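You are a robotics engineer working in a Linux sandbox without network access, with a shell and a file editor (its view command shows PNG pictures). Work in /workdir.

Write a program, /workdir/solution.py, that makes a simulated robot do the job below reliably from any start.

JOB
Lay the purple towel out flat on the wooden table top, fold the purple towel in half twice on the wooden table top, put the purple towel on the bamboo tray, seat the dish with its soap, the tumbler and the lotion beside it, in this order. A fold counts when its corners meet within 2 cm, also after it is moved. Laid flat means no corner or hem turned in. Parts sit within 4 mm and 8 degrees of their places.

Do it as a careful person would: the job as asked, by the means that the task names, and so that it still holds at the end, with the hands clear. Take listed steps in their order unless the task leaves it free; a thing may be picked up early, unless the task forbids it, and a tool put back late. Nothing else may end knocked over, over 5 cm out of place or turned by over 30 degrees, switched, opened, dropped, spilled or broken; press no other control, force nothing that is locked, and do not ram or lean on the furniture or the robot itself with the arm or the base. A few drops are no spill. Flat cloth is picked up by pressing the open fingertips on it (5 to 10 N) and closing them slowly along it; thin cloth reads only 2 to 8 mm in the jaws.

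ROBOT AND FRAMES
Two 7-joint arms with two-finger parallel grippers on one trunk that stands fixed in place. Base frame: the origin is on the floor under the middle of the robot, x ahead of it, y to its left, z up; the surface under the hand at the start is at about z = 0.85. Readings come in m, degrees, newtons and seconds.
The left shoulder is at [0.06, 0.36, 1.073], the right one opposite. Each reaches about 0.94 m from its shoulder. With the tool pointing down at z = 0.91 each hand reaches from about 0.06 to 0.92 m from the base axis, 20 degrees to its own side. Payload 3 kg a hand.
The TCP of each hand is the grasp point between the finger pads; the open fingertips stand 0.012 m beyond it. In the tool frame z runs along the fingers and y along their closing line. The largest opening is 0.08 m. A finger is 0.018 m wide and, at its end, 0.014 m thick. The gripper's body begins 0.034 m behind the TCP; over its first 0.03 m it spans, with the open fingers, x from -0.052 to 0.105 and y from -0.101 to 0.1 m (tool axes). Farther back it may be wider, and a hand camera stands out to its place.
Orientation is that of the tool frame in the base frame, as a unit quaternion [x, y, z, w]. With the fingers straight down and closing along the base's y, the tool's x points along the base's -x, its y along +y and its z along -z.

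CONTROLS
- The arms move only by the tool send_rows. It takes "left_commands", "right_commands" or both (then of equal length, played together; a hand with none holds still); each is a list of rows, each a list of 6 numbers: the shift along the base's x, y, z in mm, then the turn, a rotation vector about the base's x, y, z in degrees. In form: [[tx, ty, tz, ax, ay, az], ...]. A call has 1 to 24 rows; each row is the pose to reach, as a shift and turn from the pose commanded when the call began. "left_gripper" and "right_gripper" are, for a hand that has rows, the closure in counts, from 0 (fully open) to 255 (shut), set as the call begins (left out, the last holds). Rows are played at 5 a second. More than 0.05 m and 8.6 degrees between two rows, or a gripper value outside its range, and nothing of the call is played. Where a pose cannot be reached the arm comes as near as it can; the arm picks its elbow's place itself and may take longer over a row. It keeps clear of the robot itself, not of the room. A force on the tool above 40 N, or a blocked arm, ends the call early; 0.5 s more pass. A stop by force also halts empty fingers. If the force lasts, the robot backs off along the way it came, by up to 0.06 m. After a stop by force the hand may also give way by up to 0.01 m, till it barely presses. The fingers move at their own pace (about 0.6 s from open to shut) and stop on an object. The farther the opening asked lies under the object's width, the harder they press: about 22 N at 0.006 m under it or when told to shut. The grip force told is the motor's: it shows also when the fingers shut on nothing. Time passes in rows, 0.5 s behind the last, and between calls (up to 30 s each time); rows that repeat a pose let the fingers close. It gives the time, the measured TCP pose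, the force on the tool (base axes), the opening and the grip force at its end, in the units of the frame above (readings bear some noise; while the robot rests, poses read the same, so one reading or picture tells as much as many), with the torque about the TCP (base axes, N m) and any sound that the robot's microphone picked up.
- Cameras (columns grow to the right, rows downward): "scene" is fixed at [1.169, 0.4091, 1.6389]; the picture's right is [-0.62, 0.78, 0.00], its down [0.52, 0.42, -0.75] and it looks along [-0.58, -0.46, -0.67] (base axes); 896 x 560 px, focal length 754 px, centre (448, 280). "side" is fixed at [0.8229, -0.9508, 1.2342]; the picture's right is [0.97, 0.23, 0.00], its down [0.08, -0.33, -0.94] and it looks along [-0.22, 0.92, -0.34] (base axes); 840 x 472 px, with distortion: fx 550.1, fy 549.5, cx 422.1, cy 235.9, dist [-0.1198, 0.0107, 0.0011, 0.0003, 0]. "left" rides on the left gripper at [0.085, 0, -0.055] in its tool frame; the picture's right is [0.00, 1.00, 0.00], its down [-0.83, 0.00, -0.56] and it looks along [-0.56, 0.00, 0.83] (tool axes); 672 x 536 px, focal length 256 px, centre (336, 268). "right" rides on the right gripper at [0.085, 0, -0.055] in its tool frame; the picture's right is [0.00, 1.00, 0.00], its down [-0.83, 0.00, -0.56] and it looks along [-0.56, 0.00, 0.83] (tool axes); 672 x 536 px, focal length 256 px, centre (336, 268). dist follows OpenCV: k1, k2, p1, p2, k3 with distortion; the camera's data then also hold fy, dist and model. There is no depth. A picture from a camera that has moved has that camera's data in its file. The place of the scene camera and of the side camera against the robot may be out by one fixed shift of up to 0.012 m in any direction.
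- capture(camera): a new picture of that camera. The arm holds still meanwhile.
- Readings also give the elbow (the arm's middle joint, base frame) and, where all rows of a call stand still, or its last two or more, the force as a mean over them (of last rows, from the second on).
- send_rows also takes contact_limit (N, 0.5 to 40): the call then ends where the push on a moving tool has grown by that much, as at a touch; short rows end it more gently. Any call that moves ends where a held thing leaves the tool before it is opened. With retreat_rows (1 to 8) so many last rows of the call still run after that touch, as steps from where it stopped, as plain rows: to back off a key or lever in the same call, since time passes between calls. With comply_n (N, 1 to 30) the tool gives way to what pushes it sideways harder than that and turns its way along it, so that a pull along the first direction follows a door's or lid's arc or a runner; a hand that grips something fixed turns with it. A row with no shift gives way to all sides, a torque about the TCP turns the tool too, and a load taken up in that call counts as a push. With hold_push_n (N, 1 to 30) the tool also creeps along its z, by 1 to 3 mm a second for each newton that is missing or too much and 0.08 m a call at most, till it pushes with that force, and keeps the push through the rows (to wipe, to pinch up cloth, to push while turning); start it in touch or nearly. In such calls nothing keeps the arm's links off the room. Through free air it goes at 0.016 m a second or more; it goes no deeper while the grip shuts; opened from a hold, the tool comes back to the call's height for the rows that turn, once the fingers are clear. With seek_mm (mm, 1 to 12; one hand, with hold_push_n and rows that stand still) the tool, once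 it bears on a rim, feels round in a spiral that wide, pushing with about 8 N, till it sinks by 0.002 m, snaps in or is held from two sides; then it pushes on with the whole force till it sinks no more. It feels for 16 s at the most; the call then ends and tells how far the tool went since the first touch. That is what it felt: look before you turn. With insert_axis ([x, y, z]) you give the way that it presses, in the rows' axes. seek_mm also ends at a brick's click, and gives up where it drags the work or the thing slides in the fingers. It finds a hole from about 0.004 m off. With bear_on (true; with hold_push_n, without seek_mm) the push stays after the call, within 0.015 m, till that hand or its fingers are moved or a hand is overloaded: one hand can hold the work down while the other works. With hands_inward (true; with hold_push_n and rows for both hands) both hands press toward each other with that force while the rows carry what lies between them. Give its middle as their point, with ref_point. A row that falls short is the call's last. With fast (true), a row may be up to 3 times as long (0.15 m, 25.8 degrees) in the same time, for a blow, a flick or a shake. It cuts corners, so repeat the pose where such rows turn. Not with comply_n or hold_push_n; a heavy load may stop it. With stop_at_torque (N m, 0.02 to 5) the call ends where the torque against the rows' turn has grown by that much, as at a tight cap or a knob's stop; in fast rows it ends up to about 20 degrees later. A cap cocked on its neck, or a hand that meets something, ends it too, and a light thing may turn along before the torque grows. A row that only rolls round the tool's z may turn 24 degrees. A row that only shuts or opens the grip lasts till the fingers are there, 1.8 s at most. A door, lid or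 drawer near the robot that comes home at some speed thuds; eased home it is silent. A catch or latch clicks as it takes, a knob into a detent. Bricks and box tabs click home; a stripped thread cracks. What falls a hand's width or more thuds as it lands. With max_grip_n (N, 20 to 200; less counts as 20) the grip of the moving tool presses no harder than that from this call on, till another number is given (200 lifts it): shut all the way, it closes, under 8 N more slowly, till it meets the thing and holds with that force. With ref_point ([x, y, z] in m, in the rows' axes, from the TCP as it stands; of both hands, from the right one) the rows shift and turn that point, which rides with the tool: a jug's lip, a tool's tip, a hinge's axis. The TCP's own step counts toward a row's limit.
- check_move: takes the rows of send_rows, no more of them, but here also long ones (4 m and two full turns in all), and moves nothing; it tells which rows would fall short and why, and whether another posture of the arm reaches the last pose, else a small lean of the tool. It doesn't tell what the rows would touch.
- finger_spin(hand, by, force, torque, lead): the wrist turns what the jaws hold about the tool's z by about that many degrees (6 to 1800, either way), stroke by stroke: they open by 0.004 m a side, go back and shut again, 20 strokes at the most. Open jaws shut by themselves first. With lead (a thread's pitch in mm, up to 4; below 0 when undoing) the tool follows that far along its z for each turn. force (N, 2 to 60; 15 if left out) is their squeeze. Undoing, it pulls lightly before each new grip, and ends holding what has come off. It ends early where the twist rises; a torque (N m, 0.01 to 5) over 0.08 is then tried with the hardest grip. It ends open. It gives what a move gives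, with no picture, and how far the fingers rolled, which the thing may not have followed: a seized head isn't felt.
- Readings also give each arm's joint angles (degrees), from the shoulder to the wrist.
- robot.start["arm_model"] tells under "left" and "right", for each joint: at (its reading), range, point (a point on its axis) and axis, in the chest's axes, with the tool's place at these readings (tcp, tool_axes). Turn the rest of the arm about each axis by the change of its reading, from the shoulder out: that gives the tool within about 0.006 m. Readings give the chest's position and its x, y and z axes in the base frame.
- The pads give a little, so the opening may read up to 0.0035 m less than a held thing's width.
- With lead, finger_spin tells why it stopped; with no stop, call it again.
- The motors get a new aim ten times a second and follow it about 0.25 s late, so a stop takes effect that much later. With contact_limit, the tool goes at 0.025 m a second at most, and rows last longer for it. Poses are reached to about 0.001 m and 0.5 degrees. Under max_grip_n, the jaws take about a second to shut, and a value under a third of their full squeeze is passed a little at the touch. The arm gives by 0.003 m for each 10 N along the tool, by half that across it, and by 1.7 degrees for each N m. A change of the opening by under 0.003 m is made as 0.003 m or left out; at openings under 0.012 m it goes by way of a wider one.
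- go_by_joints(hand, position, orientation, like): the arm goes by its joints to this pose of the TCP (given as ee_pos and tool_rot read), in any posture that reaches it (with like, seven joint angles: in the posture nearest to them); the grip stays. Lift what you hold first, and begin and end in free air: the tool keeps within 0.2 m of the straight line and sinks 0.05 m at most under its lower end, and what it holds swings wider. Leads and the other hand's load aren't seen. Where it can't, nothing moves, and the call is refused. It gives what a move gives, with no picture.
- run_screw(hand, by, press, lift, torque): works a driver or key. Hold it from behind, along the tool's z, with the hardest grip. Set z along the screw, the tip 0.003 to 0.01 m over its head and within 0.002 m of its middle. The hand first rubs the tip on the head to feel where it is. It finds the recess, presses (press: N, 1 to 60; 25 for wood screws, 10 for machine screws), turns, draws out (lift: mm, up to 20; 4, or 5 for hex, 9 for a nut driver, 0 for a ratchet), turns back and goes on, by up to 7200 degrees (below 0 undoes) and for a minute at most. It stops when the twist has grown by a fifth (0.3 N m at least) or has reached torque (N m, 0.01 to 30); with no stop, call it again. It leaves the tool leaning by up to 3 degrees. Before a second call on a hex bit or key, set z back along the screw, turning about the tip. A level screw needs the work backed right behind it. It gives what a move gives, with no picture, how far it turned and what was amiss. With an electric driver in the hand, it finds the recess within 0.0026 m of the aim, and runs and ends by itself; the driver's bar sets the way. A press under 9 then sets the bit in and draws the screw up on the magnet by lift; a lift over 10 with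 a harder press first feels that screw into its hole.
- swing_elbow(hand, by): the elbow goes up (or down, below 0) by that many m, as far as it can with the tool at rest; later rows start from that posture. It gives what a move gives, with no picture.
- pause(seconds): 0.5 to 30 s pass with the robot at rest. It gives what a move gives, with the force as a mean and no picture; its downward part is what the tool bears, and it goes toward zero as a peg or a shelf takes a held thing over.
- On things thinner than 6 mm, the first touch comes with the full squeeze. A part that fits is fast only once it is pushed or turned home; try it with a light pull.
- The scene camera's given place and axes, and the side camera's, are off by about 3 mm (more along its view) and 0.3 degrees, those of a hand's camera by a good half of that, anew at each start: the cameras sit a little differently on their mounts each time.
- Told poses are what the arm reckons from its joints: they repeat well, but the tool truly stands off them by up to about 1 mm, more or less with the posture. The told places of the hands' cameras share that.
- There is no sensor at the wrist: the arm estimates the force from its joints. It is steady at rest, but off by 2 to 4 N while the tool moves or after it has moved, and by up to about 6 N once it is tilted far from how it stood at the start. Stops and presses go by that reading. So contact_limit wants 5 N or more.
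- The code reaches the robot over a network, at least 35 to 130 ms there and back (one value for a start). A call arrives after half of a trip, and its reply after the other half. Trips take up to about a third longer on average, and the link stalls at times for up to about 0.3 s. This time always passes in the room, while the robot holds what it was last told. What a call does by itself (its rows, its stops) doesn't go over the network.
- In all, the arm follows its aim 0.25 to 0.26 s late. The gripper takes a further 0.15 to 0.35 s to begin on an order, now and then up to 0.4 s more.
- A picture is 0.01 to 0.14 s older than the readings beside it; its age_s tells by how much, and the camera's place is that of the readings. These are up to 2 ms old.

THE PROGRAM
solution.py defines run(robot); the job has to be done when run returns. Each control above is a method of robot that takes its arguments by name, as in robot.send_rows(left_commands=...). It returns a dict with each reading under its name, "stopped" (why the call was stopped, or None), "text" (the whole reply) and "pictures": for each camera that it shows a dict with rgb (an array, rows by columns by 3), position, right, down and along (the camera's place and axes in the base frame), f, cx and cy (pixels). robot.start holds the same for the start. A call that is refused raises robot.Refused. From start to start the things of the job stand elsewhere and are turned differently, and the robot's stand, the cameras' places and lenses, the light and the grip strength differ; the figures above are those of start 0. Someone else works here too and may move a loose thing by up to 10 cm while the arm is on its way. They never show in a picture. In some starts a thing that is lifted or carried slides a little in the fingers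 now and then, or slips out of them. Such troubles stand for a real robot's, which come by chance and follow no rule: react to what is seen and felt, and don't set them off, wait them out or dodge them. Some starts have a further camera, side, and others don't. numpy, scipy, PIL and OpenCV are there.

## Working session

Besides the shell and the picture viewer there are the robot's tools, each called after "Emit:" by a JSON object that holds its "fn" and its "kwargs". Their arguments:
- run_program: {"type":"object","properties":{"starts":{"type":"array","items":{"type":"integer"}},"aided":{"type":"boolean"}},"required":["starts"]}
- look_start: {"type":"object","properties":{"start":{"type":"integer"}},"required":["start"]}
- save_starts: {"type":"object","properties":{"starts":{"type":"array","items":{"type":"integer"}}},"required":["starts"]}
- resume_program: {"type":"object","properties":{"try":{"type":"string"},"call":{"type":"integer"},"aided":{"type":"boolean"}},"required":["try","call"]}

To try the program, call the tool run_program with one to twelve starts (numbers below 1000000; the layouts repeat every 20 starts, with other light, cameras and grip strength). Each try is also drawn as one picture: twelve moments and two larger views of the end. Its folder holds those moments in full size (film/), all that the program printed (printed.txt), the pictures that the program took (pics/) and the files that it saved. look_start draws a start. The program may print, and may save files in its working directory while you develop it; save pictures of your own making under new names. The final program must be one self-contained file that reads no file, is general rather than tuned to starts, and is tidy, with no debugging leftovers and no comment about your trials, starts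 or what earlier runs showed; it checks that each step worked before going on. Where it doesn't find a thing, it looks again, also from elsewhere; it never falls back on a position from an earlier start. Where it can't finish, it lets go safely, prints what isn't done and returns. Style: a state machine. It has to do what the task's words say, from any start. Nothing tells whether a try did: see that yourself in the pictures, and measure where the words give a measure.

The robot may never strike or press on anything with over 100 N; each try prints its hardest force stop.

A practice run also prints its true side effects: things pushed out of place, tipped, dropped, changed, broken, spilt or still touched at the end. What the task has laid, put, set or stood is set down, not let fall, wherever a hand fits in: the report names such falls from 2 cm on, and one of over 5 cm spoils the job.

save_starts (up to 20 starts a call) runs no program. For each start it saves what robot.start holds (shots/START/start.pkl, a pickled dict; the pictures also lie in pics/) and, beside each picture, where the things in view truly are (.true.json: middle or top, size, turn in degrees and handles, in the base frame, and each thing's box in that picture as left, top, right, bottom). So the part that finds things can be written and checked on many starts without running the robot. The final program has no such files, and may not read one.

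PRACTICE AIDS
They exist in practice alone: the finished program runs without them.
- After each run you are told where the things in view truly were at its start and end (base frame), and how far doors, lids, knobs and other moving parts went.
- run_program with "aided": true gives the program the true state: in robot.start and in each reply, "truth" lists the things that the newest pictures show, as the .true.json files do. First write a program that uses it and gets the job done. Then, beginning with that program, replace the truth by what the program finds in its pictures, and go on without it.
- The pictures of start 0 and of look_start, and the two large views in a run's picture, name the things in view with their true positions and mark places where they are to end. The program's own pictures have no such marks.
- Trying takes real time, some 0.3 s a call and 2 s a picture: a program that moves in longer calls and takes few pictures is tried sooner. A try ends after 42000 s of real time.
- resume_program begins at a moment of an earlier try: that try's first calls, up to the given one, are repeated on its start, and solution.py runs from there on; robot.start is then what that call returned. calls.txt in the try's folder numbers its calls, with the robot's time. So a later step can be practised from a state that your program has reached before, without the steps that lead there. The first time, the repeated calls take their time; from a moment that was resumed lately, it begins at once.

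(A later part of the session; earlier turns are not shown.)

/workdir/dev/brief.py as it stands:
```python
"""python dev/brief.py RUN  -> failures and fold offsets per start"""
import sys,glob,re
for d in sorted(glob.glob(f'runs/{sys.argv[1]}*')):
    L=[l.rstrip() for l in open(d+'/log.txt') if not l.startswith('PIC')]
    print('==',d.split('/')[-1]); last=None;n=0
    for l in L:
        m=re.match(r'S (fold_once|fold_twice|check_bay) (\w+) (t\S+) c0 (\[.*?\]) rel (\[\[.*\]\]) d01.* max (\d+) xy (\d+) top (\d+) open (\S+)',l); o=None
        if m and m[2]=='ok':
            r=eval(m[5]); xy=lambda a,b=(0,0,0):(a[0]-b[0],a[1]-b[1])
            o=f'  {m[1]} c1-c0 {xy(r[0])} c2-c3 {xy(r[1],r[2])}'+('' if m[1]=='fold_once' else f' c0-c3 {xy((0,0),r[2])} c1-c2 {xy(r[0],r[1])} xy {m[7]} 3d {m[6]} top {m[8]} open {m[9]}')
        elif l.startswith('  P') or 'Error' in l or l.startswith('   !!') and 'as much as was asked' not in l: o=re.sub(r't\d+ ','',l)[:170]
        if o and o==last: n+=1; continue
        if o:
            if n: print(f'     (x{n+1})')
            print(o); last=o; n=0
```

Emit:
{"fn": "run_program", "kwargs": {"starts": [160,161,162,163,165,167,170,172,173,174,177,178], "aided": true}}

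```text
start 160: the program ran to its end; ended at 312 s after 213 calls; force stops 0; side effects: none; picture: runs/041_start160/film.png
truly, at the start (base frame, m): purple towel middle [0.654, 0.28, 0.862], its own corners [[0.699, 0.144, 0.853], [0.707, 0.143, 0.871], [0.661, 0.422, 0.877], [0.587, 0.414, 0.853]], 31% lying open; wooden table top top [0.935, -0.3, 0.85], turned -90.0 degrees; bamboo tray top [0.815, -0.317, 0.856], turned -90.0 degrees; ribbed soap dish middle [0.608, -0.259, 0.864], turned 1.0 degrees; guest soap middle [0.611, -0.363, 0.867], turned -54.0 degrees; teal tumbler middle [0.613, -0.445, 0.894], turned -89.0 degrees; guest lotion bottle middle [0.591, -0.506, 0.894], turned -99.0 degrees; guest goods tray middle [0.611, -0.371, 0.854], turned -89.0 degrees; bamboo guest tray middle [0.815, -0.37, 0.863], turned -90.0 degrees; orange tablet middle [0.859, 0.335, 0.857], turned 90.0 degrees
truly, at the end (base frame, m): purple towel middle [0.811, -0.315, 0.868], its own corners [[0.717, -0.386, 0.87], [0.718, -0.375, 0.877], [0.723, -0.379, 0.86], [0.726, -0.385, 0.864]], 28% lying open; wooden table top top [0.935, -0.3, 0.85], turned -90.0 degrees; bamboo tray top [0.815, -0.317, 0.856], turned -90.0 degrees; ribbed soap dish middle [0.746, -0.478, 0.865], turned 90.0 degrees; guest soap middle [0.745, -0.477, 0.877], turned -90.0 degrees; teal tumbler middle [0.833, -0.478, 0.895], turned -89.0 degrees; guest lotion bottle middle [0.903, -0.478, 0.895], turned -100.0 degrees; bamboo guest tray middle [0.815, -0.37, 0.863], turned -90.0 degrees; guest goods tray middle [0.611, -0.371, 0.854], turned -89.0 degrees; orange tablet middle [0.859, 0.335, 0.857], turned 90.0 degrees; pink tablet middle [0.88, 0.314, 0.857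], turned 90.0 degrees; tablet dish middle [0.88, 0.335, 0.857], turned 90.0 degrees; white tablet middle [0.88, 0.356, 0.857], turned 90.0 degrees; yellow tablet middle [0.901, 0.335, 0.857], turned 90.0 degrees; foundation brush middle [0.96, 0.157, 0.857], turned 87.0 degrees; powder brush middle [1.0, 0.157, 0.86], turned 94.0 degrees
truly, parts that move: nail lamp start button slides from 0 (shut) to 3 (open) mm: -0 at the start, -0 to -0 on the way, -0 at the end; tweezers leg turns from 6 (shut) to 0 (open) degrees: -0 at the start, -0 to -0 on the way, -0 at the end; battery tester button slides from 0 (shut) to 3 (open) mm: -0 at the start, -0 to -0 on the way, -0 at the end; toothbrush button slides from 0 (shut) to 3 (open) mm: -0 at the start, -0 to -0 on the way, -0 at the end

start 161: the program ran to its end; ended at 315 s after 214 calls; force stops 0; side effects: none; picture: runs/041_start161/film.png
truly, at the start (base frame, m): purple towel middle [0.501, 0.351, 0.862], its own corners [[0.514, 0.209, 0.853], [0.521, 0.206, 0.871], [0.54, 0.488, 0.878], [0.466, 0.497, 0.853]], 31% lying open; wooden table top top [0.835, -0.15, 0.85], turned -90.0 degrees; bamboo tray top [0.715, -0.167, 0.856], turned -90.0 degrees; ribbed soap dish middle [0.516, -0.127, 0.864], turned -2.0 degrees; guest soap middle [0.513, -0.23, 0.867], turned -57.0 degrees; teal tumbler middle [0.51, -0.312, 0.894], turned -92.0 degrees; guest lotion bottle middle [0.507, -0.378, 0.894], turned -92.0 degrees; guest goods tray middle [0.512, -0.238, 0.854], turned -92.0 degrees; bamboo guest tray middle [0.715, -0.22, 0.863], turned -90.0 degrees; foundation brush middle [0.86, 0.307, 0.857], turned 87.0 degrees; worn brush head middle [0.948, 0.15, 1.043],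 turned -90.0 degrees; pink tablet middle [0.78, 0.464, 0.857], turned 90.0 degrees; orange tablet middle [0.759, 0.485, 0.857], turned 90.0 degrees; tablet dish middle [0.78, 0.485, 0.857], turned 90.0 degrees; toothbrush button middle [0.935, 0.15, 0.95], slid to -0.0 (shut 0.0, open 0.003); powder brush middle [0.9, 0.307, 0.86], turned 94.0 degrees
truly, at the end (base frame, m): purple towel middle [0.708, -0.169, 0.868], its own corners [[0.617, -0.237, 0.87], [0.616, -0.226, 0.878], [0.613, -0.229, 0.861], [0.618, -0.234, 0.864]], 28% lying open; wooden table top top [0.835, -0.15, 0.85], turned -90.0 degrees; bamboo tray top [0.715, -0.166, 0.856], turned -90.0 degrees; ribbed soap dish middle [0.647, -0.328, 0.865], turned -90.0 degrees; guest soap middle [0.647, -0.33, 0.877], turned -90.0 degrees; teal tumbler middle [0.734, -0.327, 0.895], turned -92.0 degrees; guest lotion bottle middle [0.803, -0.328, 0.895], turned -91.0 degrees; bamboo guest tray middle [0.715, -0.22, 0.863], turned -90.0 degrees; guest goods tray middle [0.512, -0.238, 0.854], turned -92.0 degrees; orange tablet middle [0.759, 0.485, 0.857], turned 90.0 degrees; pink tablet middle [0.78, 0.464, 0.857], turned 90.0 degrees; tablet dish middle [0.78, 0.485, 0.857], turned 90.0 degrees; white tablet middle [0.78, 0.506, 0.857], turned 90.0 degrees; yellow tablet middle [0.801, 0.485, 0.857], turned 90.0 degrees; foundation brush middle [0.86, 0.307, 0.857], turned 87.0 degrees; nail lamp start button middle [1.017, -0.401, 0.958], slid to -0.0 (shut 0.0, open 0.003)
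truly, parts that move: toothbrush button slides from 0 (shut) to 3 (open) mm: -0 at the start, -0 to -0 on the way, -0 at the end; nail lamp start button slides from 0 (shut) to 3 (open) mm: -0 at the start, -0 to -0 on the way, -0 at the end; tweezers leg turns from 6 (shut) to 0 (open) degrees: -0 at the start, -0 to -0 on the way, -0 at the end; battery tester button slides from 0 (shut) to 3 (open) mm: -0 at the start, -0 to -0 on the way, -0 at the end

start 162: the program ran to its end; ended at 329 s after 225 calls; force stops 0; side effects: none; picture: runs/041_start162/film.png
truly, at the start (base frame, m): purple towel middle [0.507, 0.228, 0.862], its own corners [[0.495, 0.086, 0.853], [0.501, 0.082, 0.871], [0.569, 0.357, 0.877], [0.498, 0.378, 0.853]], 31% lying open; wooden table top top [0.785, -0.3, 0.85], turned -90.0 degrees; bamboo tray top [0.665, -0.316, 0.856], turned -90.0 degrees; ribbed soap dish middle [0.46, -0.247, 0.864], turned 1.0 degrees; guest soap middle [0.462, -0.351, 0.867], turned -54.0 degrees; teal tumbler middle [0.447, -0.441, 0.894], turned 179.0 degrees; guest lotion bottle middle [0.465, -0.499, 0.894], turned -89.0 degrees; guest goods tray middle [0.462, -0.359, 0.854], turned -89.0 degrees; bamboo guest tray middle [0.665, -0.37, 0.863], turned -90.0 degrees; foundation brush middle [0.81, 0.157, 0.857], turned 87.0 degrees; pink tablet middle [0.73, 0.314, 0.857], turned 90.0 degrees; orange tablet middle [0.709, 0.335, 0.857], turned 90.0 degrees; worn brush head middle [0.898, 0.0, 1.043], turned -90.0 degrees; tablet dish middle [0.73, 0.335, 0.857], turned 90.0 degrees; toothbrush button middle [0.885, 0.0, 0.95], slid to -0.0 (shut 0.0, open 0.003); yellow tablet middle [0.751, 0.335, 0.857], turned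 90.0 degrees
truly, at the end (base frame, m): purple towel middle [0.659, -0.32, 0.868], its own corners [[0.569, -0.388, 0.87], [0.568, -0.378, 0.877], [0.565, -0.382, 0.861], [0.57, -0.387, 0.864]], 27% lying open; wooden table top top [0.785, -0.3, 0.85], turned -90.0 degrees; bamboo tray top [0.665, -0.316, 0.856], turned -90.0 degrees; ribbed soap dish middle [0.598, -0.478, 0.865], turned 90.0 degrees; guest soap middle [0.598, -0.476, 0.877], turned -90.0 degrees; teal tumbler middle [0.683, -0.478, 0.895], turned 178.0 degrees; guest lotion bottle middle [0.752, -0.478, 0.895], turned -88.0 degrees; bamboo guest tray middle [0.665, -0.37, 0.863], turned -90.0 degrees; guest goods tray middle [0.463, -0.359, 0.854], turned -89.0 degrees; orange tablet middle [0.709, 0.335, 0.857], turned 90.0 degrees; pink tablet middle [0.73, 0.314, 0.857], turned 90.0 degrees; tablet dish middle [0.73, 0.335, 0.857], turned 90.0 degrees; white tablet middle [0.73, 0.356, 0.857], turned 90.0 degrees; yellow tablet middle [0.751, 0.335, 0.857], turned 90.0 degrees; foundation brush middle [0.81, 0.157, 0.857], turned 87.0 degrees; powder brush middle [0.85, 0.157, 0.86], turned 94.0 degrees
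truly, parts that move: toothbrush button slides from 0 (shut) to 3 (open) mm: -0 at the start, -0 to -0 on the way, -0 at the end; nail lamp start button slides from 0 (shut) to 3 (open) mm: -0 at the start, -0 to -0 on the way, -0 at the end; battery tester button slides from 0 (shut) to 3 (open) mm: -0 at the start, -0 to -0 on the way, -0 at the end; tweezers leg turns from 6 (shut) to 0 (open) degrees: -0 at the start, -0 to -0 on the way, -0 at the end

start 163: the program ran to its end; ended at 423 s after 278 calls; force stops 0; side effects: none; picture: runs/041_start163/film.png
truly, at the start (base frame, m): purple towel middle [0.565, 0.33, 0.862], its own corners [[0.61, 0.194, 0.853], [0.617, 0.193, 0.871], [0.572, 0.473, 0.877], [0.498, 0.464, 0.853]], 31% lying open; wooden table top top [0.835, -0.2, 0.85], turned -90.0 degrees; bamboo tray top [0.715, -0.216, 0.856], turned -90.0 degrees; ribbed soap dish middle [0.519, -0.174, 0.864], turned -2.0 degrees; guest soap middle [0.515, -0.278, 0.867], turned -57.0 degrees; teal tumbler middle [0.512, -0.36, 0.894], turned -92.0 degrees; guest lotion bottle middle [0.51, -0.426, 0.894], turned -92.0 degrees; guest goods tray middle [0.515, -0.286, 0.854], turned -92.0 degrees; pink tablet middle [0.78, 0.414, 0.857], turned 90.0 degrees; orange tablet middle [0.759, 0.435, 0.857], turned 90.0 degrees; foundation brush middle [0.86, 0.257, 0.857], turned 87.0 degrees; tablet dish middle [0.78, 0.435, 0.857], turned 90.0 degrees; worn brush head middle [0.948, 0.1, 1.043], turned -90.0 degrees; yellow tablet middle [0.801, 0.435, 0.857], turned 90.0 degrees; bamboo guest tray middle [0.715, -0.27, 0.863], turned -90.0 degrees; white tablet middle [0.78, 0.456, 0.857], turned 90.0 degrees
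truly, at the end (base frame, m): purple towel middle [0.709, -0.221, 0.868], its own corners [[0.613, -0.286, 0.869], [0.612, -0.273, 0.876], [0.618, -0.285, 0.861], [0.628, -0.29, 0.864]], 28% lying open; wooden table top top [0.835, -0.2, 0.85], turned -90.0 degrees; bamboo tray top [0.715, -0.216, 0.856], turned -90.0 degrees; ribbed soap dish middle [0.647, -0.378, 0.865], turned -90.0 degrees; guest soap middle [0.647, -0.379, 0.877], turned -90.0 degrees; teal tumbler middle [0.735, -0.378, 0.895], turned -92.0 degrees; guest lotion bottle middle [0.804, -0.378, 0.895], turned 43.0 degrees; bamboo guest tray middle [0.715, -0.27, 0.863], turned -90.0 degrees; guest goods tray middle [0.515, -0.286, 0.854], turned -92.0 degrees; orange tablet middle [0.759, 0.435, 0.857], turned 90.0 degrees; pink tablet middle [0.78, 0.414, 0.857], turned 90.0 degrees; tablet dish middle [0.78, 0.435, 0.857], turned 90.0 degrees; white tablet middle [0.78, 0.456, 0.857], turned 90.0 degrees; yellow tablet middle [0.801, 0.435, 0.857], turned 90.0 degrees; foundation brush middle [0.86, 0.257, 0.857], turned 87.0 degrees; nail lamp start button middle [1.017, -0.451, 0.958], slid to -0.0 (shut 0.0, open 0.003)
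truly, parts that move: nail lamp start button slides from 0 (shut) to 3 (open) mm: -0 at the start, -0 to -0 on the way, -0 at the end; tweezers leg turns from 6 (shut) to 0 (open) degrees: -0 at the start, -0 to -0 on the way, -0 at the end; toothbrush button slides from 0 (shut) to 3 (open) mm: -0 at the start, -0 to -0 on the way, -0 at the end; battery tester button slides from 0 (shut) to 3 (open) mm: -0 at the start, -0 to -0 on the way, -0 at the end

start 165: the program ran to its end; ended at 317 s after 224 calls; force stops 0; side effects: none; picture: runs/041_start165/film.png
truly, at the start (base frame, m): purple towel middle [0.672, 0.428, 0.862], its own corners [[0.669, 0.285, 0.853], [0.676, 0.282, 0.871], [0.726, 0.56, 0.878], [0.654, 0.577, 0.853]], 31% lying open; wooden table top top [0.885, -0.1, 0.85], turned -90.0 degrees; bamboo tray top [0.765, -0.117, 0.856], turned -90.0 degrees; ribbed soap dish middle [0.546, -0.081, 0.864], turned 4.0 degrees; guest soap middle [0.554, -0.185, 0.867], turned -51.0 degrees; teal tumbler middle [0.56, -0.267, 0.894], turned -86.0 degrees; guest lotion bottle middle [0.566, -0.333, 0.894], turned -86.0 degrees; guest goods tray middle [0.555, -0.193, 0.854], turned -86.0 degrees; bamboo guest tray middle [0.765, -0.17, 0.863], turned -90.0 degrees; worn brush head middle [0.998, 0.2, 1.043], turned -90.0 degrees; orange tablet middle [0.809, 0.535, 0.857], turned 90.0 degrees; pink tablet middle [0.83, 0.514, 0.857], turned 90.0 degrees; foundation brush middle [0.91, 0.357, 0.857], turned 87.0 degrees; tablet dish middle [0.83, 0.535, 0.857], turned 90.0 degrees; white tablet middle [0.83, 0.556, 0.857], turned 90.0 degrees; yellow tablet middle [0.851, 0.535, 0.857], turned 90.0 degrees
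truly, at the end (base frame, m): purple towel middle [0.76, -0.119, 0.868], its own corners [[0.667, -0.186, 0.87], [0.668, -0.177, 0.878], [0.663, -0.177, 0.863], [0.673, -0.184, 0.864]], 28% lying open; wooden table top top [0.885, -0.1, 0.85], turned -90.0 degrees; bamboo tray top [0.765, -0.116, 0.856], turned -90.0 degrees; ribbed soap dish middle [0.696, -0.279, 0.865], turned -90.0 degrees; guest soap middle [0.696, -0.279, 0.877], turned -90.0 degrees; teal tumbler middle [0.785, -0.278, 0.895], turned -86.0 degrees; guest lotion bottle middle [0.852, -0.278, 0.895], turned -86.0 degrees; bamboo guest tray middle [0.765, -0.17, 0.863], turned -90.0 degrees; guest goods tray middle [0.555, -0.193, 0.854], turned -86.0 degrees; pink tablet middle [0.83, 0.514, 0.857], turned 90.0 degrees; tablet dish middle [0.83, 0.535, 0.857], turned 90.0 degrees; white tablet middle [0.83, 0.556, 0.857], turned 90.0 degrees; yellow tablet middle [0.851, 0.535, 0.857], turned 90.0 degrees; foundation brush middle [0.91, 0.357, 0.857], turned 87.0 degrees; nail lamp start button middle [1.067, -0.351, 0.958], slid to -0.0 (shut 0.0, open 0.003); water jug middle [0.817, 0.7, 0.915], turned 180.0 degrees
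truly, parts that move: nail lamp start button slides from 0 (shut) to 3 (open) mm: -0 at the start, -0 to -0 on the way, -0 at the end; tweezers leg turns from 6 (shut) to 0 (open) degrees: -0 at the start, -0 to -0 on the way, -0 at the end; battery tester button slides from 0 (shut) to 3 (open) mm: -0 at the start, -0 to -0 on the way, -0 at the end; toothbrush button slides from 0 (shut) to 3 (open) mm: -0 at the start, -0 to -0 on the way, -0 at the end

start 167: the program ran to its end; ended at 320 s after 230 calls; force stops 0; side effects: none; picture: runs/041_start167/film.png
truly, at the start (base frame, m): purple towel middle [0.584, 0.321, 0.862], its own corners [[0.658, 0.198, 0.853], [0.665, 0.199, 0.871], [0.56, 0.462, 0.877], [0.49, 0.437, 0.853]], 31% lying open; wooden table top top [0.835, -0.25, 0.85], turned -90.0 degrees; bamboo tray top [0.715, -0.266, 0.856], turned -90.0 degrees; ribbed soap dish middle [0.494, -0.233, 0.864], turned 3.0 degrees; guest soap middle [0.501, -0.337, 0.867], turned -52.0 degrees; teal tumbler middle [0.506, -0.419, 0.894], turned -87.0 degrees; guest lotion bottle middle [0.51, -0.484, 0.894], turned -87.0 degrees; guest goods tray middle [0.501, -0.345, 0.854], turned -87.0 degrees; bamboo guest tray middle [0.715, -0.32, 0.863], turned -90.0 degrees
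truly, at the end (base frame, m): purple towel middle [0.717, -0.265, 0.868], its own corners [[0.628, -0.338, 0.87], [0.629, -0.327, 0.878], [0.624, -0.327, 0.861], [0.629, -0.33, 0.865]], 27% lying open; wooden table top top [0.835, -0.25, 0.85], turned -90.0 degrees; bamboo tray top [0.715, -0.266, 0.856], turned -90.0 degrees; ribbed soap dish middle [0.647, -0.428, 0.865], turned 90.0 degrees; guest soap middle [0.647, -0.429, 0.877], turned -90.0 degrees; teal tumbler middle [0.734, -0.427, 0.895], turned -86.0 degrees; guest lotion bottle middle [0.803, -0.427, 0.895], turned -86.0 degrees; bamboo guest tray middle [0.715, -0.32, 0.863], turned -90.0 degrees; guest goods tray middle [0.501, -0.345, 0.854], turned -87.0 degrees; orange tablet middle [0.759, 0.385, 0.857], turned 90.0 degrees; pink tablet middle [0.78, 0.364, 0.857], turned 90.0 degrees; tablet dish middle [0.78, 0.385, 0.857], turned 90.0 degrees; white tablet middle [0.78, 0.406, 0.857], turned 90.0 degrees; foundation brush middle [0.86, 0.207, 0.857], turned 87.0 degrees; powder brush middle [0.9, 0.207, 0.86], turned 94.0 degrees; water jug middle [0.767, 0.55, 0.915], turned -180.0 degrees
truly, parts that move: nail lamp start button slides from 0 (shut) to 3 (open) mm: -0 at the start, -0 to -0 on the way, -0 at the end; tweezers leg turns from 6 (shut) to 0 (open) degrees: -0 at the start, -0 to -0 on the way, -0 at the end; toothbrush button slides from 0 (shut) to 3 (open) mm: -0 at the start, -0 to -0 on the way, -0 at the end; battery tester button slides from 0 (shut) to 3 (open) mm: -0 at the start, -0 to -0 on the way, -0 at the end

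start 170: the program ran to its end; ended at 335 s after 225 calls; force stops 0; side effects: none; picture: runs/041_start170/film.png
truly, at the start (base frame, m): purple towel middle [0.566, 0.369, 0.862], its own corners [[0.611, 0.233, 0.853], [0.618, 0.232, 0.871], [0.573, 0.511, 0.878], [0.499, 0.503, 0.853]], 31% lying open; wooden table top top [0.835, -0.2, 0.85], turned -90.0 degrees; bamboo tray top [0.715, -0.217, 0.856], turned -90.0 degrees; ribbed soap dish middle [0.512, -0.154, 0.864], turned -3.0 degrees; guest soap middle [0.506, -0.257, 0.867], turned -58.0 degrees; teal tumbler middle [0.501, -0.339, 0.894], turned -93.0 degrees; guest lotion bottle middle [0.497, -0.405, 0.894], turned -93.0 degrees; guest goods tray middle [0.505, -0.265, 0.854], turned -93.0 degrees; bamboo guest tray middle [0.715, -0.27, 0.863], turned -90.0 degrees; worn brush head middle [0.948, 0.1, 1.043], turned -90.0 degrees; foundation brush middle [0.86, 0.257, 0.857], turned 87.0 degrees; toothbrush button middle [0.935, 0.1, 0.95], slid to -0.0 (shut 0.0, open 0.003); pink tablet middle [0.78, 0.414, 0.857], turned 90.0 degrees; orange tablet middle [0.759, 0.435, 0.857], turned 90.0 degrees; new brush head middle [0.912, 0.05, 0.892], turned 90.0 degrees; tablet dish middle [0.78, 0.435, 0.857], turned 90.0 degrees
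truly, at the end (base frame, m): purple towel middle [0.712, -0.219, 0.868], its own corners [[0.625, -0.287, 0.87], [0.62, -0.274, 0.877], [0.617, -0.28, 0.862], [0.622, -0.286, 0.865]], 28% lying open; wooden table top top [0.835, -0.2, 0.85], turned -90.0 degrees; bamboo tray top [0.715, -0.216, 0.856], turned -90.0 degrees; ribbed soap dish middle [0.647, -0.378, 0.865], turned -90.0 degrees; guest soap middle [0.648, -0.377, 0.877], turned -90.0 degrees; teal tumbler middle [0.735, -0.378, 0.895], turned -93.0 degrees; guest lotion bottle middle [0.803, -0.377, 0.895], turned -94.0 degrees; bamboo guest tray middle [0.715, -0.27, 0.863], turned -90.0 degrees; guest goods tray middle [0.505, -0.265, 0.854], turned -93.0 degrees; orange tablet middle [0.759, 0.435, 0.857], turned 90.0 degrees; pink tablet middle [0.78, 0.414, 0.857], turned 90.0 degrees; tablet dish middle [0.78, 0.435, 0.857], turned 90.0 degrees; white tablet middle [0.78, 0.456, 0.857], turned 90.0 degrees; yellow tablet middle [0.801, 0.435, 0.857], turned 90.0 degrees; foundation brush middle [0.86, 0.257, 0.857], turned 87.0 degrees; nail lamp start button middle [1.017, -0.451, 0.958], slid to -0.0 (shut 0.0, open 0.003)
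truly, parts that move: toothbrush button slides from 0 (shut) to 3 (open) mm: -0 at the start, -0 to -0 on the way, -0 at the end; nail lamp start button slides from 0 (shut) to 3 (open) mm: -0 at the start, -0 to -0 on the way, -0 at the end; tweezers leg turns from 6 (shut) to 0 (open) degrees: -0 at the start, -0 to -0 on the way, -0 at the end; battery tester button slides from 0 (shut) to 3 (open) mm: -0 at the start, -0 to -0 on the way, -0 at the end

start 172: the program ran to its end; ended at 338 s after 236 calls; force stops 0; side effects: none; picture: runs/041_start172/film.png
truly, at the start (base frame, m): purple towel middle [0.683, 0.444, 0.862], its own corners [[0.679, 0.301, 0.853], [0.686, 0.298, 0.871], [0.738, 0.576, 0.878], [0.665, 0.593, 0.853]], 31% lying open; wooden table top top [0.935, -0.1, 0.85], turned -90.0 degrees; bamboo tray top [0.815, -0.116, 0.856], turned -90.0 degrees; ribbed soap dish middle [0.617, -0.063, 0.864], turned -3.0 degrees; guest soap middle [0.611, -0.167, 0.867], turned -58.0 degrees; teal tumbler middle [0.607, -0.249, 0.894], turned -93.0 degrees; guest lotion bottle middle [0.603, -0.315, 0.894], turned -93.0 degrees; guest goods tray middle [0.611, -0.175, 0.854], turned -93.0 degrees; bamboo guest tray middle [0.815, -0.17, 0.863], turned -90.0 degrees
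truly, at the end (base frame, m): purple towel middle [0.817, -0.116, 0.868], its own corners [[0.73, -0.191, 0.869], [0.732, -0.181, 0.879], [0.721, -0.172, 0.861], [0.722, -0.175, 0.867]], 28% lying open; wooden table top top [0.935, -0.1, 0.85], turned -90.0 degrees; bamboo tray top [0.815, -0.116, 0.856], turned -90.0 degrees; ribbed soap dish middle [0.747, -0.278, 0.865], turned -90.0 degrees; guest soap middle [0.747, -0.279, 0.877], turned -90.0 degrees; teal tumbler middle [0.834, -0.278, 0.895], turned -96.0 degrees; guest lotion bottle middle [0.903, -0.279, 0.895], turned -79.0 degrees; bamboo guest tray middle [0.815, -0.17, 0.863], turned -90.0 degrees; guest goods tray middle [0.611, -0.175, 0.854], turned -93.0 degrees; orange tablet middle [0.859, 0.535, 0.857], turned 90.0 degrees; pink tablet middle [0.88, 0.514, 0.857], turned 90.0 degrees; tablet dish middle [0.88, 0.535, 0.857], turned 90.0 degrees; white tablet middle [0.88, 0.556, 0.857], turned 90.0 degrees; yellow tablet middle [0.901, 0.535, 0.857], turned 90.0 degrees; foundation brush middle [0.96, 0.357, 0.857], turned 87.0 degrees; powder brush middle [1.0, 0.357, 0.86], turned 94.0 degrees
truly, parts that move: nail lamp start button slides from 0 (shut) to 3 (open) mm: -0 at the start, -0 to -0 on the way, -0 at the end; tweezers leg turns from 6 (shut) to 0 (open) degrees: -0 at the start, -0 to -0 on the way, -0 at the end; battery tester button slides from 0 (shut) to 3 (open) mm: -0 at the start, -0 to -0 on the way, -0 at the end; toothbrush button slides from 0 (shut) to 3 (open) mm: -0 at the start, -0 to -0 on the way, -0 at the end

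start 173: the program ran to its end; ended at 307 s after 213 calls; force stops 0; side effects: none; picture: runs/041_start173/film.png
truly, at the start (base frame, m): purple towel middle [0.53, 0.363, 0.862], its own corners [[0.511, 0.222, 0.853], [0.517, 0.218, 0.871], [0.599, 0.489, 0.877], [0.529, 0.513, 0.853]], 31% lying open; wooden table top top [0.785, -0.2, 0.85], turned -90.0 degrees; bamboo tray top [0.665, -0.216, 0.856], turned -90.0 degrees; ribbed soap dish middle [0.443, -0.162, 0.864], turned 2.0 degrees; guest soap middle [0.44, -0.243, 0.867], turned 98.0 degrees; teal tumbler middle [0.449, -0.348, 0.894], turned -88.0 degrees; guest lotion bottle middle [0.444, -0.42, 0.894], turned -165.0 degrees; guest goods tray middle [0.447, -0.274, 0.854], turned -88.0 degrees; worn brush head middle [0.898, 0.1, 1.043], turned -90.0 degrees; toothbrush button middle [0.885, 0.1, 0.95], slid to -0.0 (shut 0.0, open 0.003); bamboo guest tray middle [0.665, -0.27, 0.863], turned -90.0 degrees; foundation brush middle [0.81, 0.257, 0.857], turned 87.0 degrees; new brush head middle [0.862, 0.05, 0.892], turned 90.0 degrees; electric toothbrush middle [0.9, 0.1, 0.925], turned -90.0 degrees; powder brush middle [0.85, 0.257, 0.86], turned 94.0 degrees; pink tablet middle [0.73, 0.414, 0.857], turned 90.0 degrees
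truly, at the end (base frame, m): purple towel middle [0.665, -0.219, 0.868], its own corners [[0.578, -0.287, 0.871], [0.574, -0.275, 0.877], [0.569, -0.283, 0.864], [0.579, -0.288, 0.864]], 28% lying open; wooden table top top [0.785, -0.2, 0.85], turned -90.0 degrees; bamboo tray top [0.665, -0.216, 0.856], turned -90.0 degrees; ribbed soap dish middle [0.598, -0.378, 0.865], turned 90.0 degrees; guest soap middle [0.598, -0.378, 0.877], turned 90.0 degrees; teal tumbler middle [0.684, -0.378, 0.895], turned -89.0 degrees; guest lotion bottle middle [0.753, -0.377, 0.895], turned -165.0 degrees; bamboo guest tray middle [0.665, -0.27, 0.863], turned -90.0 degrees; tablet dish middle [0.73, 0.435, 0.857], turned 90.0 degrees; guest goods tray middle [0.447, -0.274, 0.854], turned -88.0 degrees; foundation brush middle [0.81, 0.257, 0.857], turned 87.0 degrees; powder brush middle [0.85, 0.257, 0.86], turned 94.0 degrees; water jug middle [0.717, 0.6, 0.915], turned -180.0 degrees; nail lamp start button middle [0.967, -0.451, 0.958], slid to -0.0 (shut 0.0, open 0.003); toothbrush button middle [0.885, 0.1, 0.95], slid to -0.0 (shut 0.0, open 0.003); worn brush head middle [0.898, 0.1, 1.043], turned -90.0 degrees
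truly, parts that move: toothbrush button slides from 0 (shut) to 3 (open) mm: -0 at the start, -0 to -0 on the way, -0 at the end; nail lamp start button slides from 0 (shut) to 3 (open) mm: -0 at the start, -0 to -0 on the way, -0 at the end; tweezers leg turns from 6 (shut) to 0 (open) degrees: -0 at the start, -0 to -0 on the way, -0 at the end; battery tester button slides from 0 (shut) to 3 (open) mm: -0 at the start, -0 to -0 on the way, -0 at the end

start 174: the program ran to its end; ended at 300 s after 201 calls; force stops 0; side effects: none; picture: runs/041_start174/film.png
truly, at the start (base frame, m): purple towel middle [0.607, 0.227, 0.862], its own corners [[0.652, 0.091, 0.853], [0.659, 0.09, 0.871], [0.614, 0.37, 0.877], [0.54, 0.361, 0.853]], 31% lying open; wooden table top top [0.885, -0.25, 0.85], turned -90.0 degrees; bamboo tray top [0.765, -0.266, 0.856], turned -90.0 degrees; ribbed soap dish middle [0.545, -0.209, 0.864], turned 2.0 degrees; guest soap middle [0.549, -0.313, 0.867], turned -53.0 degrees; teal tumbler middle [0.552, -0.395, 0.894], turned -88.0 degrees; guest lotion bottle middle [0.554, -0.461, 0.894], turned -88.0 degrees; guest goods tray middle [0.549, -0.321, 0.854], turned -88.0 degrees; bamboo guest tray middle [0.765, -0.32, 0.863], turned -90.0 degrees; orange tablet middle [0.809, 0.385, 0.857], turned 90.0 degrees; pink tablet middle [0.83, 0.364, 0.857], turned 90.0 degrees; tablet dish middle [0.83, 0.385, 0.857], turned 90.0 degrees
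truly, at the end (base frame, m): purple towel middle [0.767, -0.267, 0.868], its own corners [[0.675, -0.34, 0.87], [0.678, -0.329, 0.877], [0.676, -0.328, 0.86], [0.68, -0.333, 0.864]], 27% lying open; wooden table top top [0.885, -0.25, 0.85], turned -90.0 degrees; bamboo tray top [0.765, -0.266, 0.856], turned -90.0 degrees; ribbed soap dish middle [0.697, -0.428, 0.865], turned 90.0 degrees; guest soap middle [0.696, -0.428, 0.877], turned -90.0 degrees; teal tumbler middle [0.785, -0.427, 0.895], turned -88.0 degrees; guest lotion bottle middle [0.853, -0.427, 0.895], turned -87.0 degrees; bamboo guest tray middle [0.765, -0.32, 0.863], turned -90.0 degrees; guest goods tray middle [0.549, -0.321, 0.854], turned -88.0 degrees; orange tablet middle [0.809, 0.385, 0.857], turned 90.0 degrees; pink tablet middle [0.83, 0.364, 0.857], turned 90.0 degrees; tablet dish middle [0.83, 0.385, 0.857], turned 90.0 degrees; foundation brush middle [0.91, 0.207, 0.857], turned 87.0 degrees; powder brush middle [0.95, 0.207, 0.86], turned 94.0 degrees; water jug middle [0.817, 0.55, 0.915], turned -180.0 degrees; nail lamp start button middle [1.067, -0.501, 0.958], slid to -0.0 (shut 0.0, open 0.003)
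truly, parts that move: nail lamp start button slides from 0 (shut) to 3 (open) mm: -0 at the start, -0 to -0 on the way, -0 at the end; tweezers leg turns from 6 (shut) to 0 (open) degrees: -0 at the start, -0 to -0 on the way, -0 at the end; battery tester button slides from 0 (shut) to 3 (open) mm: -0 at the start, -0 to -0 on the way, -0 at the end; toothbrush button slides from 0 (shut) to 3 (open) mm: -0 at the start, -0 to -0 on the way, -0 at the end

start 177: the program ran to its end; ended at 294 s after 210 calls; force stops 0; side effects: none; picture: runs/041_start177/film.png
truly, at the start (base frame, m): purple towel middle [0.706, 0.242, 0.862], its own corners [[0.727, 0.101, 0.853], [0.734, 0.098, 0.871], [0.737, 0.381, 0.878], [0.663, 0.386, 0.853]], 31% lying open; wooden table top top [0.935, -0.25, 0.85], turned -90.0 degrees; bamboo tray top [0.815, -0.267, 0.856], turned -90.0 degrees; ribbed soap dish middle [0.62, -0.235, 0.864], turned -2.0 degrees; guest soap middle [0.617, -0.339, 0.867], turned -57.0 degrees; teal tumbler middle [0.614, -0.421, 0.894], turned -92.0 degrees; guest lotion bottle middle [0.611, -0.487, 0.894], turned -92.0 degrees; guest goods tray middle [0.616, -0.347, 0.854], turned -92.0 degrees; bamboo guest tray middle [0.815, -0.32, 0.863], turned -90.0 degrees; orange tablet middle [0.859, 0.385, 0.857], turned 90.0 degrees; pink tablet middle [0.88, 0.364, 0.857], turned 90.0 degrees; worn brush head middle [1.048, 0.05, 1.043], turned -90.0 degrees
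truly, at the end (base frame, m): purple towel middle [0.817, -0.262, 0.868], its own corners [[0.729, -0.337, 0.869], [0.729, -0.327, 0.878], [0.725, -0.325, 0.862], [0.735, -0.334, 0.863]], 27% lying open; wooden table top top [0.935, -0.25, 0.85], turned -90.0 degrees; bamboo tray top [0.815, -0.266, 0.856], turned -90.0 degrees; ribbed soap dish middle [0.747, -0.428, 0.865], turned -90.0 degrees; guest soap middle [0.747, -0.427, 0.877], turned -90.0 degrees; teal tumbler middle [0.834, -0.428, 0.895], turned -93.0 degrees; guest lotion bottle middle [0.904, -0.427, 0.895], turned -92.0 degrees; bamboo guest tray middle [0.815, -0.32, 0.863], turned -90.0 degrees; guest goods tray middle [0.616, -0.347, 0.854], turned -92.0 degrees; orange tablet middle [0.859, 0.385, 0.857], turned 90.0 degrees; pink tablet middle [0.88, 0.364, 0.857], turned 90.0 degrees; tablet dish middle [0.88, 0.385, 0.857], turned 90.0 degrees; white tablet middle [0.88, 0.406, 0.857], turned 90.0 degrees; yellow tablet middle [0.901, 0.385, 0.857], turned 90.0 degrees; foundation brush middle [0.96, 0.207, 0.857], turned 87.0 degrees; powder brush middle [1.0, 0.207, 0.86], turned 94.0 degrees
truly, parts that move: nail lamp start button slides from 0 (shut) to 3 (open) mm: -0 at the start, -0 to -0 on the way, -0 at the end; tweezers leg turns from 6 (shut) to 0 (open) degrees: -0 at the start, -0 to -0 on the way, -0 at the end; battery tester button slides from 0 (shut) to 3 (open) mm: -0 at the start, -0 to -0 on the way, -0 at the end; toothbrush button slides from 0 (shut) to 3 (open) mm: -0 at the start, -0 to -0 on the way, -0 at the end

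start 178: the program ran to its end; ended at 330 s after 233 calls; force stops 0; side effects: none; picture: runs/041_start178/film.png
truly, at the start (base frame, m): purple towel middle [0.548, 0.47, 0.862], its own corners [[0.604, 0.338, 0.853], [0.611, 0.338, 0.871], [0.543, 0.613, 0.877], [0.471, 0.598, 0.853]], 31% lying open; wooden table top top [0.785, -0.1, 0.85], turned -90.0 degrees; bamboo tray top [0.665, -0.116, 0.856], turned -90.0 degrees; ribbed soap dish middle [0.459, -0.057, 0.864], turned -4.0 degrees; guest soap middle [0.453, -0.16, 0.867], turned -59.0 degrees; teal tumbler middle [0.447, -0.242, 0.894], turned -94.0 degrees; guest lotion bottle middle [0.443, -0.308, 0.894], turned -94.0 degrees; guest goods tray middle [0.452, -0.168, 0.854], turned -94.0 degrees; bamboo guest tray middle [0.665, -0.17, 0.863], turned -90.0 degrees; orange tablet middle [0.709, 0.535, 0.857], turned 90.0 degrees; pink tablet middle [0.73, 0.514, 0.857], turned 90.0 degrees; tablet dish middle [0.73, 0.535, 0.857], turned 90.0 degrees; foundation brush middle [0.81, 0.357, 0.857], turned 87.0 degrees; white tablet middle [0.73, 0.556, 0.857], turned 90.0 degrees; yellow tablet middle [0.751, 0.535, 0.857], turned 90.0 degrees; worn brush head middle [0.898, 0.2, 1.043], turned -90.0 degrees
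truly, at the end (base frame, m): purple towel middle [0.667, -0.115, 0.868], its own corners [[0.576, -0.188, 0.869], [0.579, -0.179, 0.877], [0.576, -0.175, 0.862], [0.586, -0.187, 0.862]], 27% lying open; wooden table top top [0.785, -0.1, 0.85], turned -90.0 degrees; bamboo tray top [0.665, -0.116, 0.856], turned -90.0 degrees; ribbed soap dish middle [0.597, -0.278, 0.865], turned -90.0 degrees; guest soap middle [0.598, -0.278, 0.877], turned -90.0 degrees; teal tumbler middle [0.685, -0.277, 0.895], turned -94.0 degrees; guest lotion bottle middle [0.753, -0.278, 0.895], turned -93.0 degrees; bamboo guest tray middle [0.665, -0.17, 0.863], turned -90.0 degrees; orange tablet middle [0.709, 0.535, 0.857], turned 90.0 degrees; pink tablet middle [0.73, 0.514, 0.857], turned 90.0 degrees; tablet dish middle [0.73, 0.535, 0.857], turned 90.0 degrees; white tablet middle [0.73, 0.556, 0.857], turned 90.0 degrees; yellow tablet middle [0.751, 0.535, 0.857], turned 90.0 degrees; guest goods tray middle [0.452, -0.168, 0.854], turned -94.0 degrees; foundation brush middle [0.81, 0.357, 0.857], turned 87.0 degrees; powder brush middle [0.85, 0.357, 0.86], turned 94.0 degrees
truly, parts that move: nail lamp start button slides from 0 (shut) to 3 (open) mm: -0 at the start, -0 to -0 on the way, -0 at the end; tweezers leg turns from 6 (shut) to 0 (open) degrees: -0 at the start, -0 to -0 on the way, -0 at the end; toothbrush button slides from 0 (shut) to 3 (open) mm: -0 at the start, -0 to -0 on the way, -0 at the end; battery tester button slides from 0 (shut) to 3 (open) mm: -0 at the start, -0 to -0 on the way, -0 at the end
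```

```bash
cd /workdir && rm -rf dev/src_v41 && cp -r src dev/src_v41 && python dev/brief.py 041 | grep -v fold_once | sed 's/ top.*//' | cut -c1-150; grep -h 'pinch 0' runs/041*/log.txt | tr -d '\n'; echo; grep -h '^   lower' runs/041*/log.txt | awk '{print $4 $5}' | tr '\n' ' '
```

```text
== 041_start160
  fold_twice c1-c0 (-7, 3) c2-c3 (-2, 3) c0-c3 (7, -3) c1-c2 (2, -3) xy 11 3d 18
  check_bay c1-c0 (1, 11) c2-c3 (-3, 6) c0-c3 (-10, -1) c1-c2 (-6, 4) xy 13 3d 19
  P Done.
== 041_start161
  fold_twice c1-c0 (-6, 3) c2-c3 (-1, 1) c0-c3 (8, 0) c1-c2 (3, 2) xy 9 3d 18
  check_bay c1-c0 (-1, 11) c2-c3 (-5, 5) c0-c3 (-1, -3) c1-c2 (3, 3) xy 11 3d 18
  P Done.
== 041_start162
  fold_twice c1-c0 (-4, 1) c2-c3 (-1, 0) c0-c3 (3, 2) c1-c2 (0, 3) xy 4 3d 17
  check_bay c1-c0 (-1, 10) c2-c3 (-5, 5) c0-c3 (-1, -1) c1-c2 (3, 4) xy 10 3d 17
   !! stopped in row 6 (right hand): the held thing left the tool; the commanded pose is now the []
  P put_item: stopped in row 6 (right hand): the held thing left the tool; the commanded pose is now the measured one
  P Done.
== 041_start163
  fold_twice c1-c0 (-6, 2) c2-c3 (-2, -4) c0-c3 (-2, -8) c1-c2 (-6, -2) xy 10 3d 18
  check_bay c1-c0 (-1, 13) c2-c3 (-10, 4) c0-c3 (-15, 4) c1-c2 (-6, 13) xy 23 3d 26
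   !! stopped in row 5 (right hand): the held thing left the tool; the commanded pose is now the []
  P put_item: stopped in row 5 (right hand): the held thing left the tool; the commanded pose is now the measured one
  P Done.
== 041_start165
  fold_twice c1-c0 (-5, 4) c2-c3 (-5, -4) c0-c3 (5, -2) c1-c2 (5, 6) xy 10 3d 18
  check_bay c1-c0 (1, 9) c2-c3 (-10, 7) c0-c3 (-6, -2) c1-c2 (5, 0) xy 12 3d 16
  P Done.
== 041_start167
  fold_twice c1-c0 (-5, 3) c2-c3 (1, 4) c0-c3 (10, 3) c1-c2 (4, 2) xy 10 3d 19
  check_bay c1-c0 (1, 10) c2-c3 (-5, 3) c0-c3 (-1, -8) c1-c2 (5, -1) xy 12 3d 18
  P Done.
== 041_start170
  fold_twice c1-c0 (-8, -5) c2-c3 (-1, -1) c0-c3 (5, 6) c1-c2 (-2, 2) xy 9 3d 16
  check_bay c1-c0 (-5, 13) c2-c3 (-6, 5) c0-c3 (3, -1) c1-c2 (4, 7) xy 14 3d 17
  P Done.
== 041_start172
  fold_twice c1-c0 (-7, 4) c2-c3 (-3, 2) c0-c3 (17, 9) c1-c2 (13, 11) xy 21 3d 26
  check_bay c1-c0 (2, 10) c2-c3 (-1, 3) c0-c3 (8, -16) c1-c2 (11, -9) xy 21 3d 23
   !! stopped in row 5 (right hand): the held thing left the tool; the commanded pose is now the []
  P put_item: stopped in row 5 (right hand): the held thing left the tool; the commanded pose is now the measured one
   !! stopped in row 4 (right hand): the held thing left the tool; the commanded pose is now the []
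  P put_item: stopped in row 4 (right hand): the held thing left the tool; the commanded pose is now the measured one
  P Done.
== 041_start173
  fold_twice c1-c0 (-5, -1) c2-c3 (-1, -5) c0-c3 (1, -2) c1-c2 (-3, 2) xy 5 3d 17
  check_bay c1-c0 (-5, 12) c2-c3 (-10, 5) c0-c3 (-1, 1) c1-c2 (4, 8) xy 14 3d 19
  P Done.
== 041_start174
  fold_twice c1-c0 (-5, 4) c2-c3 (-2, 3) c0-c3 (7, -3) c1-c2 (4, -2) xy 11 3d 19
  check_bay c1-c0 (3, 11) c2-c3 (-3, 5) c0-c3 (-4, -7) c1-c2 (2, -1) xy 12 3d 17
  P Done.
== 041_start177
  fold_twice c1-c0 (-5, 4) c2-c3 (-6, -3) c0-c3 (5, 0) c1-c2 (6, 7) xy 11 3d 18
  check_bay c1-c0 (1, 10) c2-c3 (-10, 9) c0-c3 (-7, -3) c1-c2 (4, -2) xy 13 3d 18
  P Done.
== 041_start178
  fold_twice c1-c0 (-5, 3) c2-c3 (-9, -6) c0-c3 (6, -3) c1-c2 (10, 6) xy 15 3d 20
  check_bay c1-c0 (2, 9) c2-c3 (-11, 12) c0-c3 (-10, -1) c1-c2 (3, -4) xy 16 3d 19
   !! stopped in row 7 (right hand): the held thing left the tool; the commanded pose is now the []
  P put_item: stopped in row 7 (right hand): the held thing left the tool; the commanded pose is now the measured one
  P Done.
   pinch 0.03 [3.3, 4.0]   pinch 0.03 [3.5, 3.8]   pinch 0.03 [4.3, 4.1]   pinch 0.03 [4.5, 4.5]   pinch 0.03 [4.1, 4.1]   pinch 0.03 [3.2, 4.0]   pinch 0.03 [4.0, 4.0]   pinch 0.03 [4.2, 4.2]   pinch 0.03 [4.4, 4.4]   pinch 0.03 [4.2, 4.2]   pinch 0.03 [4.0, 3.6]   pinch 0.03 [3.6, 4.3]
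-0.0]True 0.6]True 0.1]True 0.2]True 0.5]True 0.5]True 0.3]True 0.1]True 0.1]True 0.2]True 0.6]True 0.7]True 0.6]True 0.6]True 0.2]True 1.1]True 0.4]True 0.2]True 0.7]True 0.4]True 0.4]True 0.2]True 0.3]True -0.1]True 0.2]True 0.1]True 0.6]True 0.9]True 1.1]True 0.4]True 0.4]True 0.3]True 0.7]True 0.9]True 0.8]True 0.6]True 0.8]True 0.6]True 0.2]True 0.8]True 0.8]True 0.5]True 0.8]True 0.6]True 0.6]True 0.3]True 3.6]False 0.7]True 0.4]True 0.4]True 0.4]True 
```

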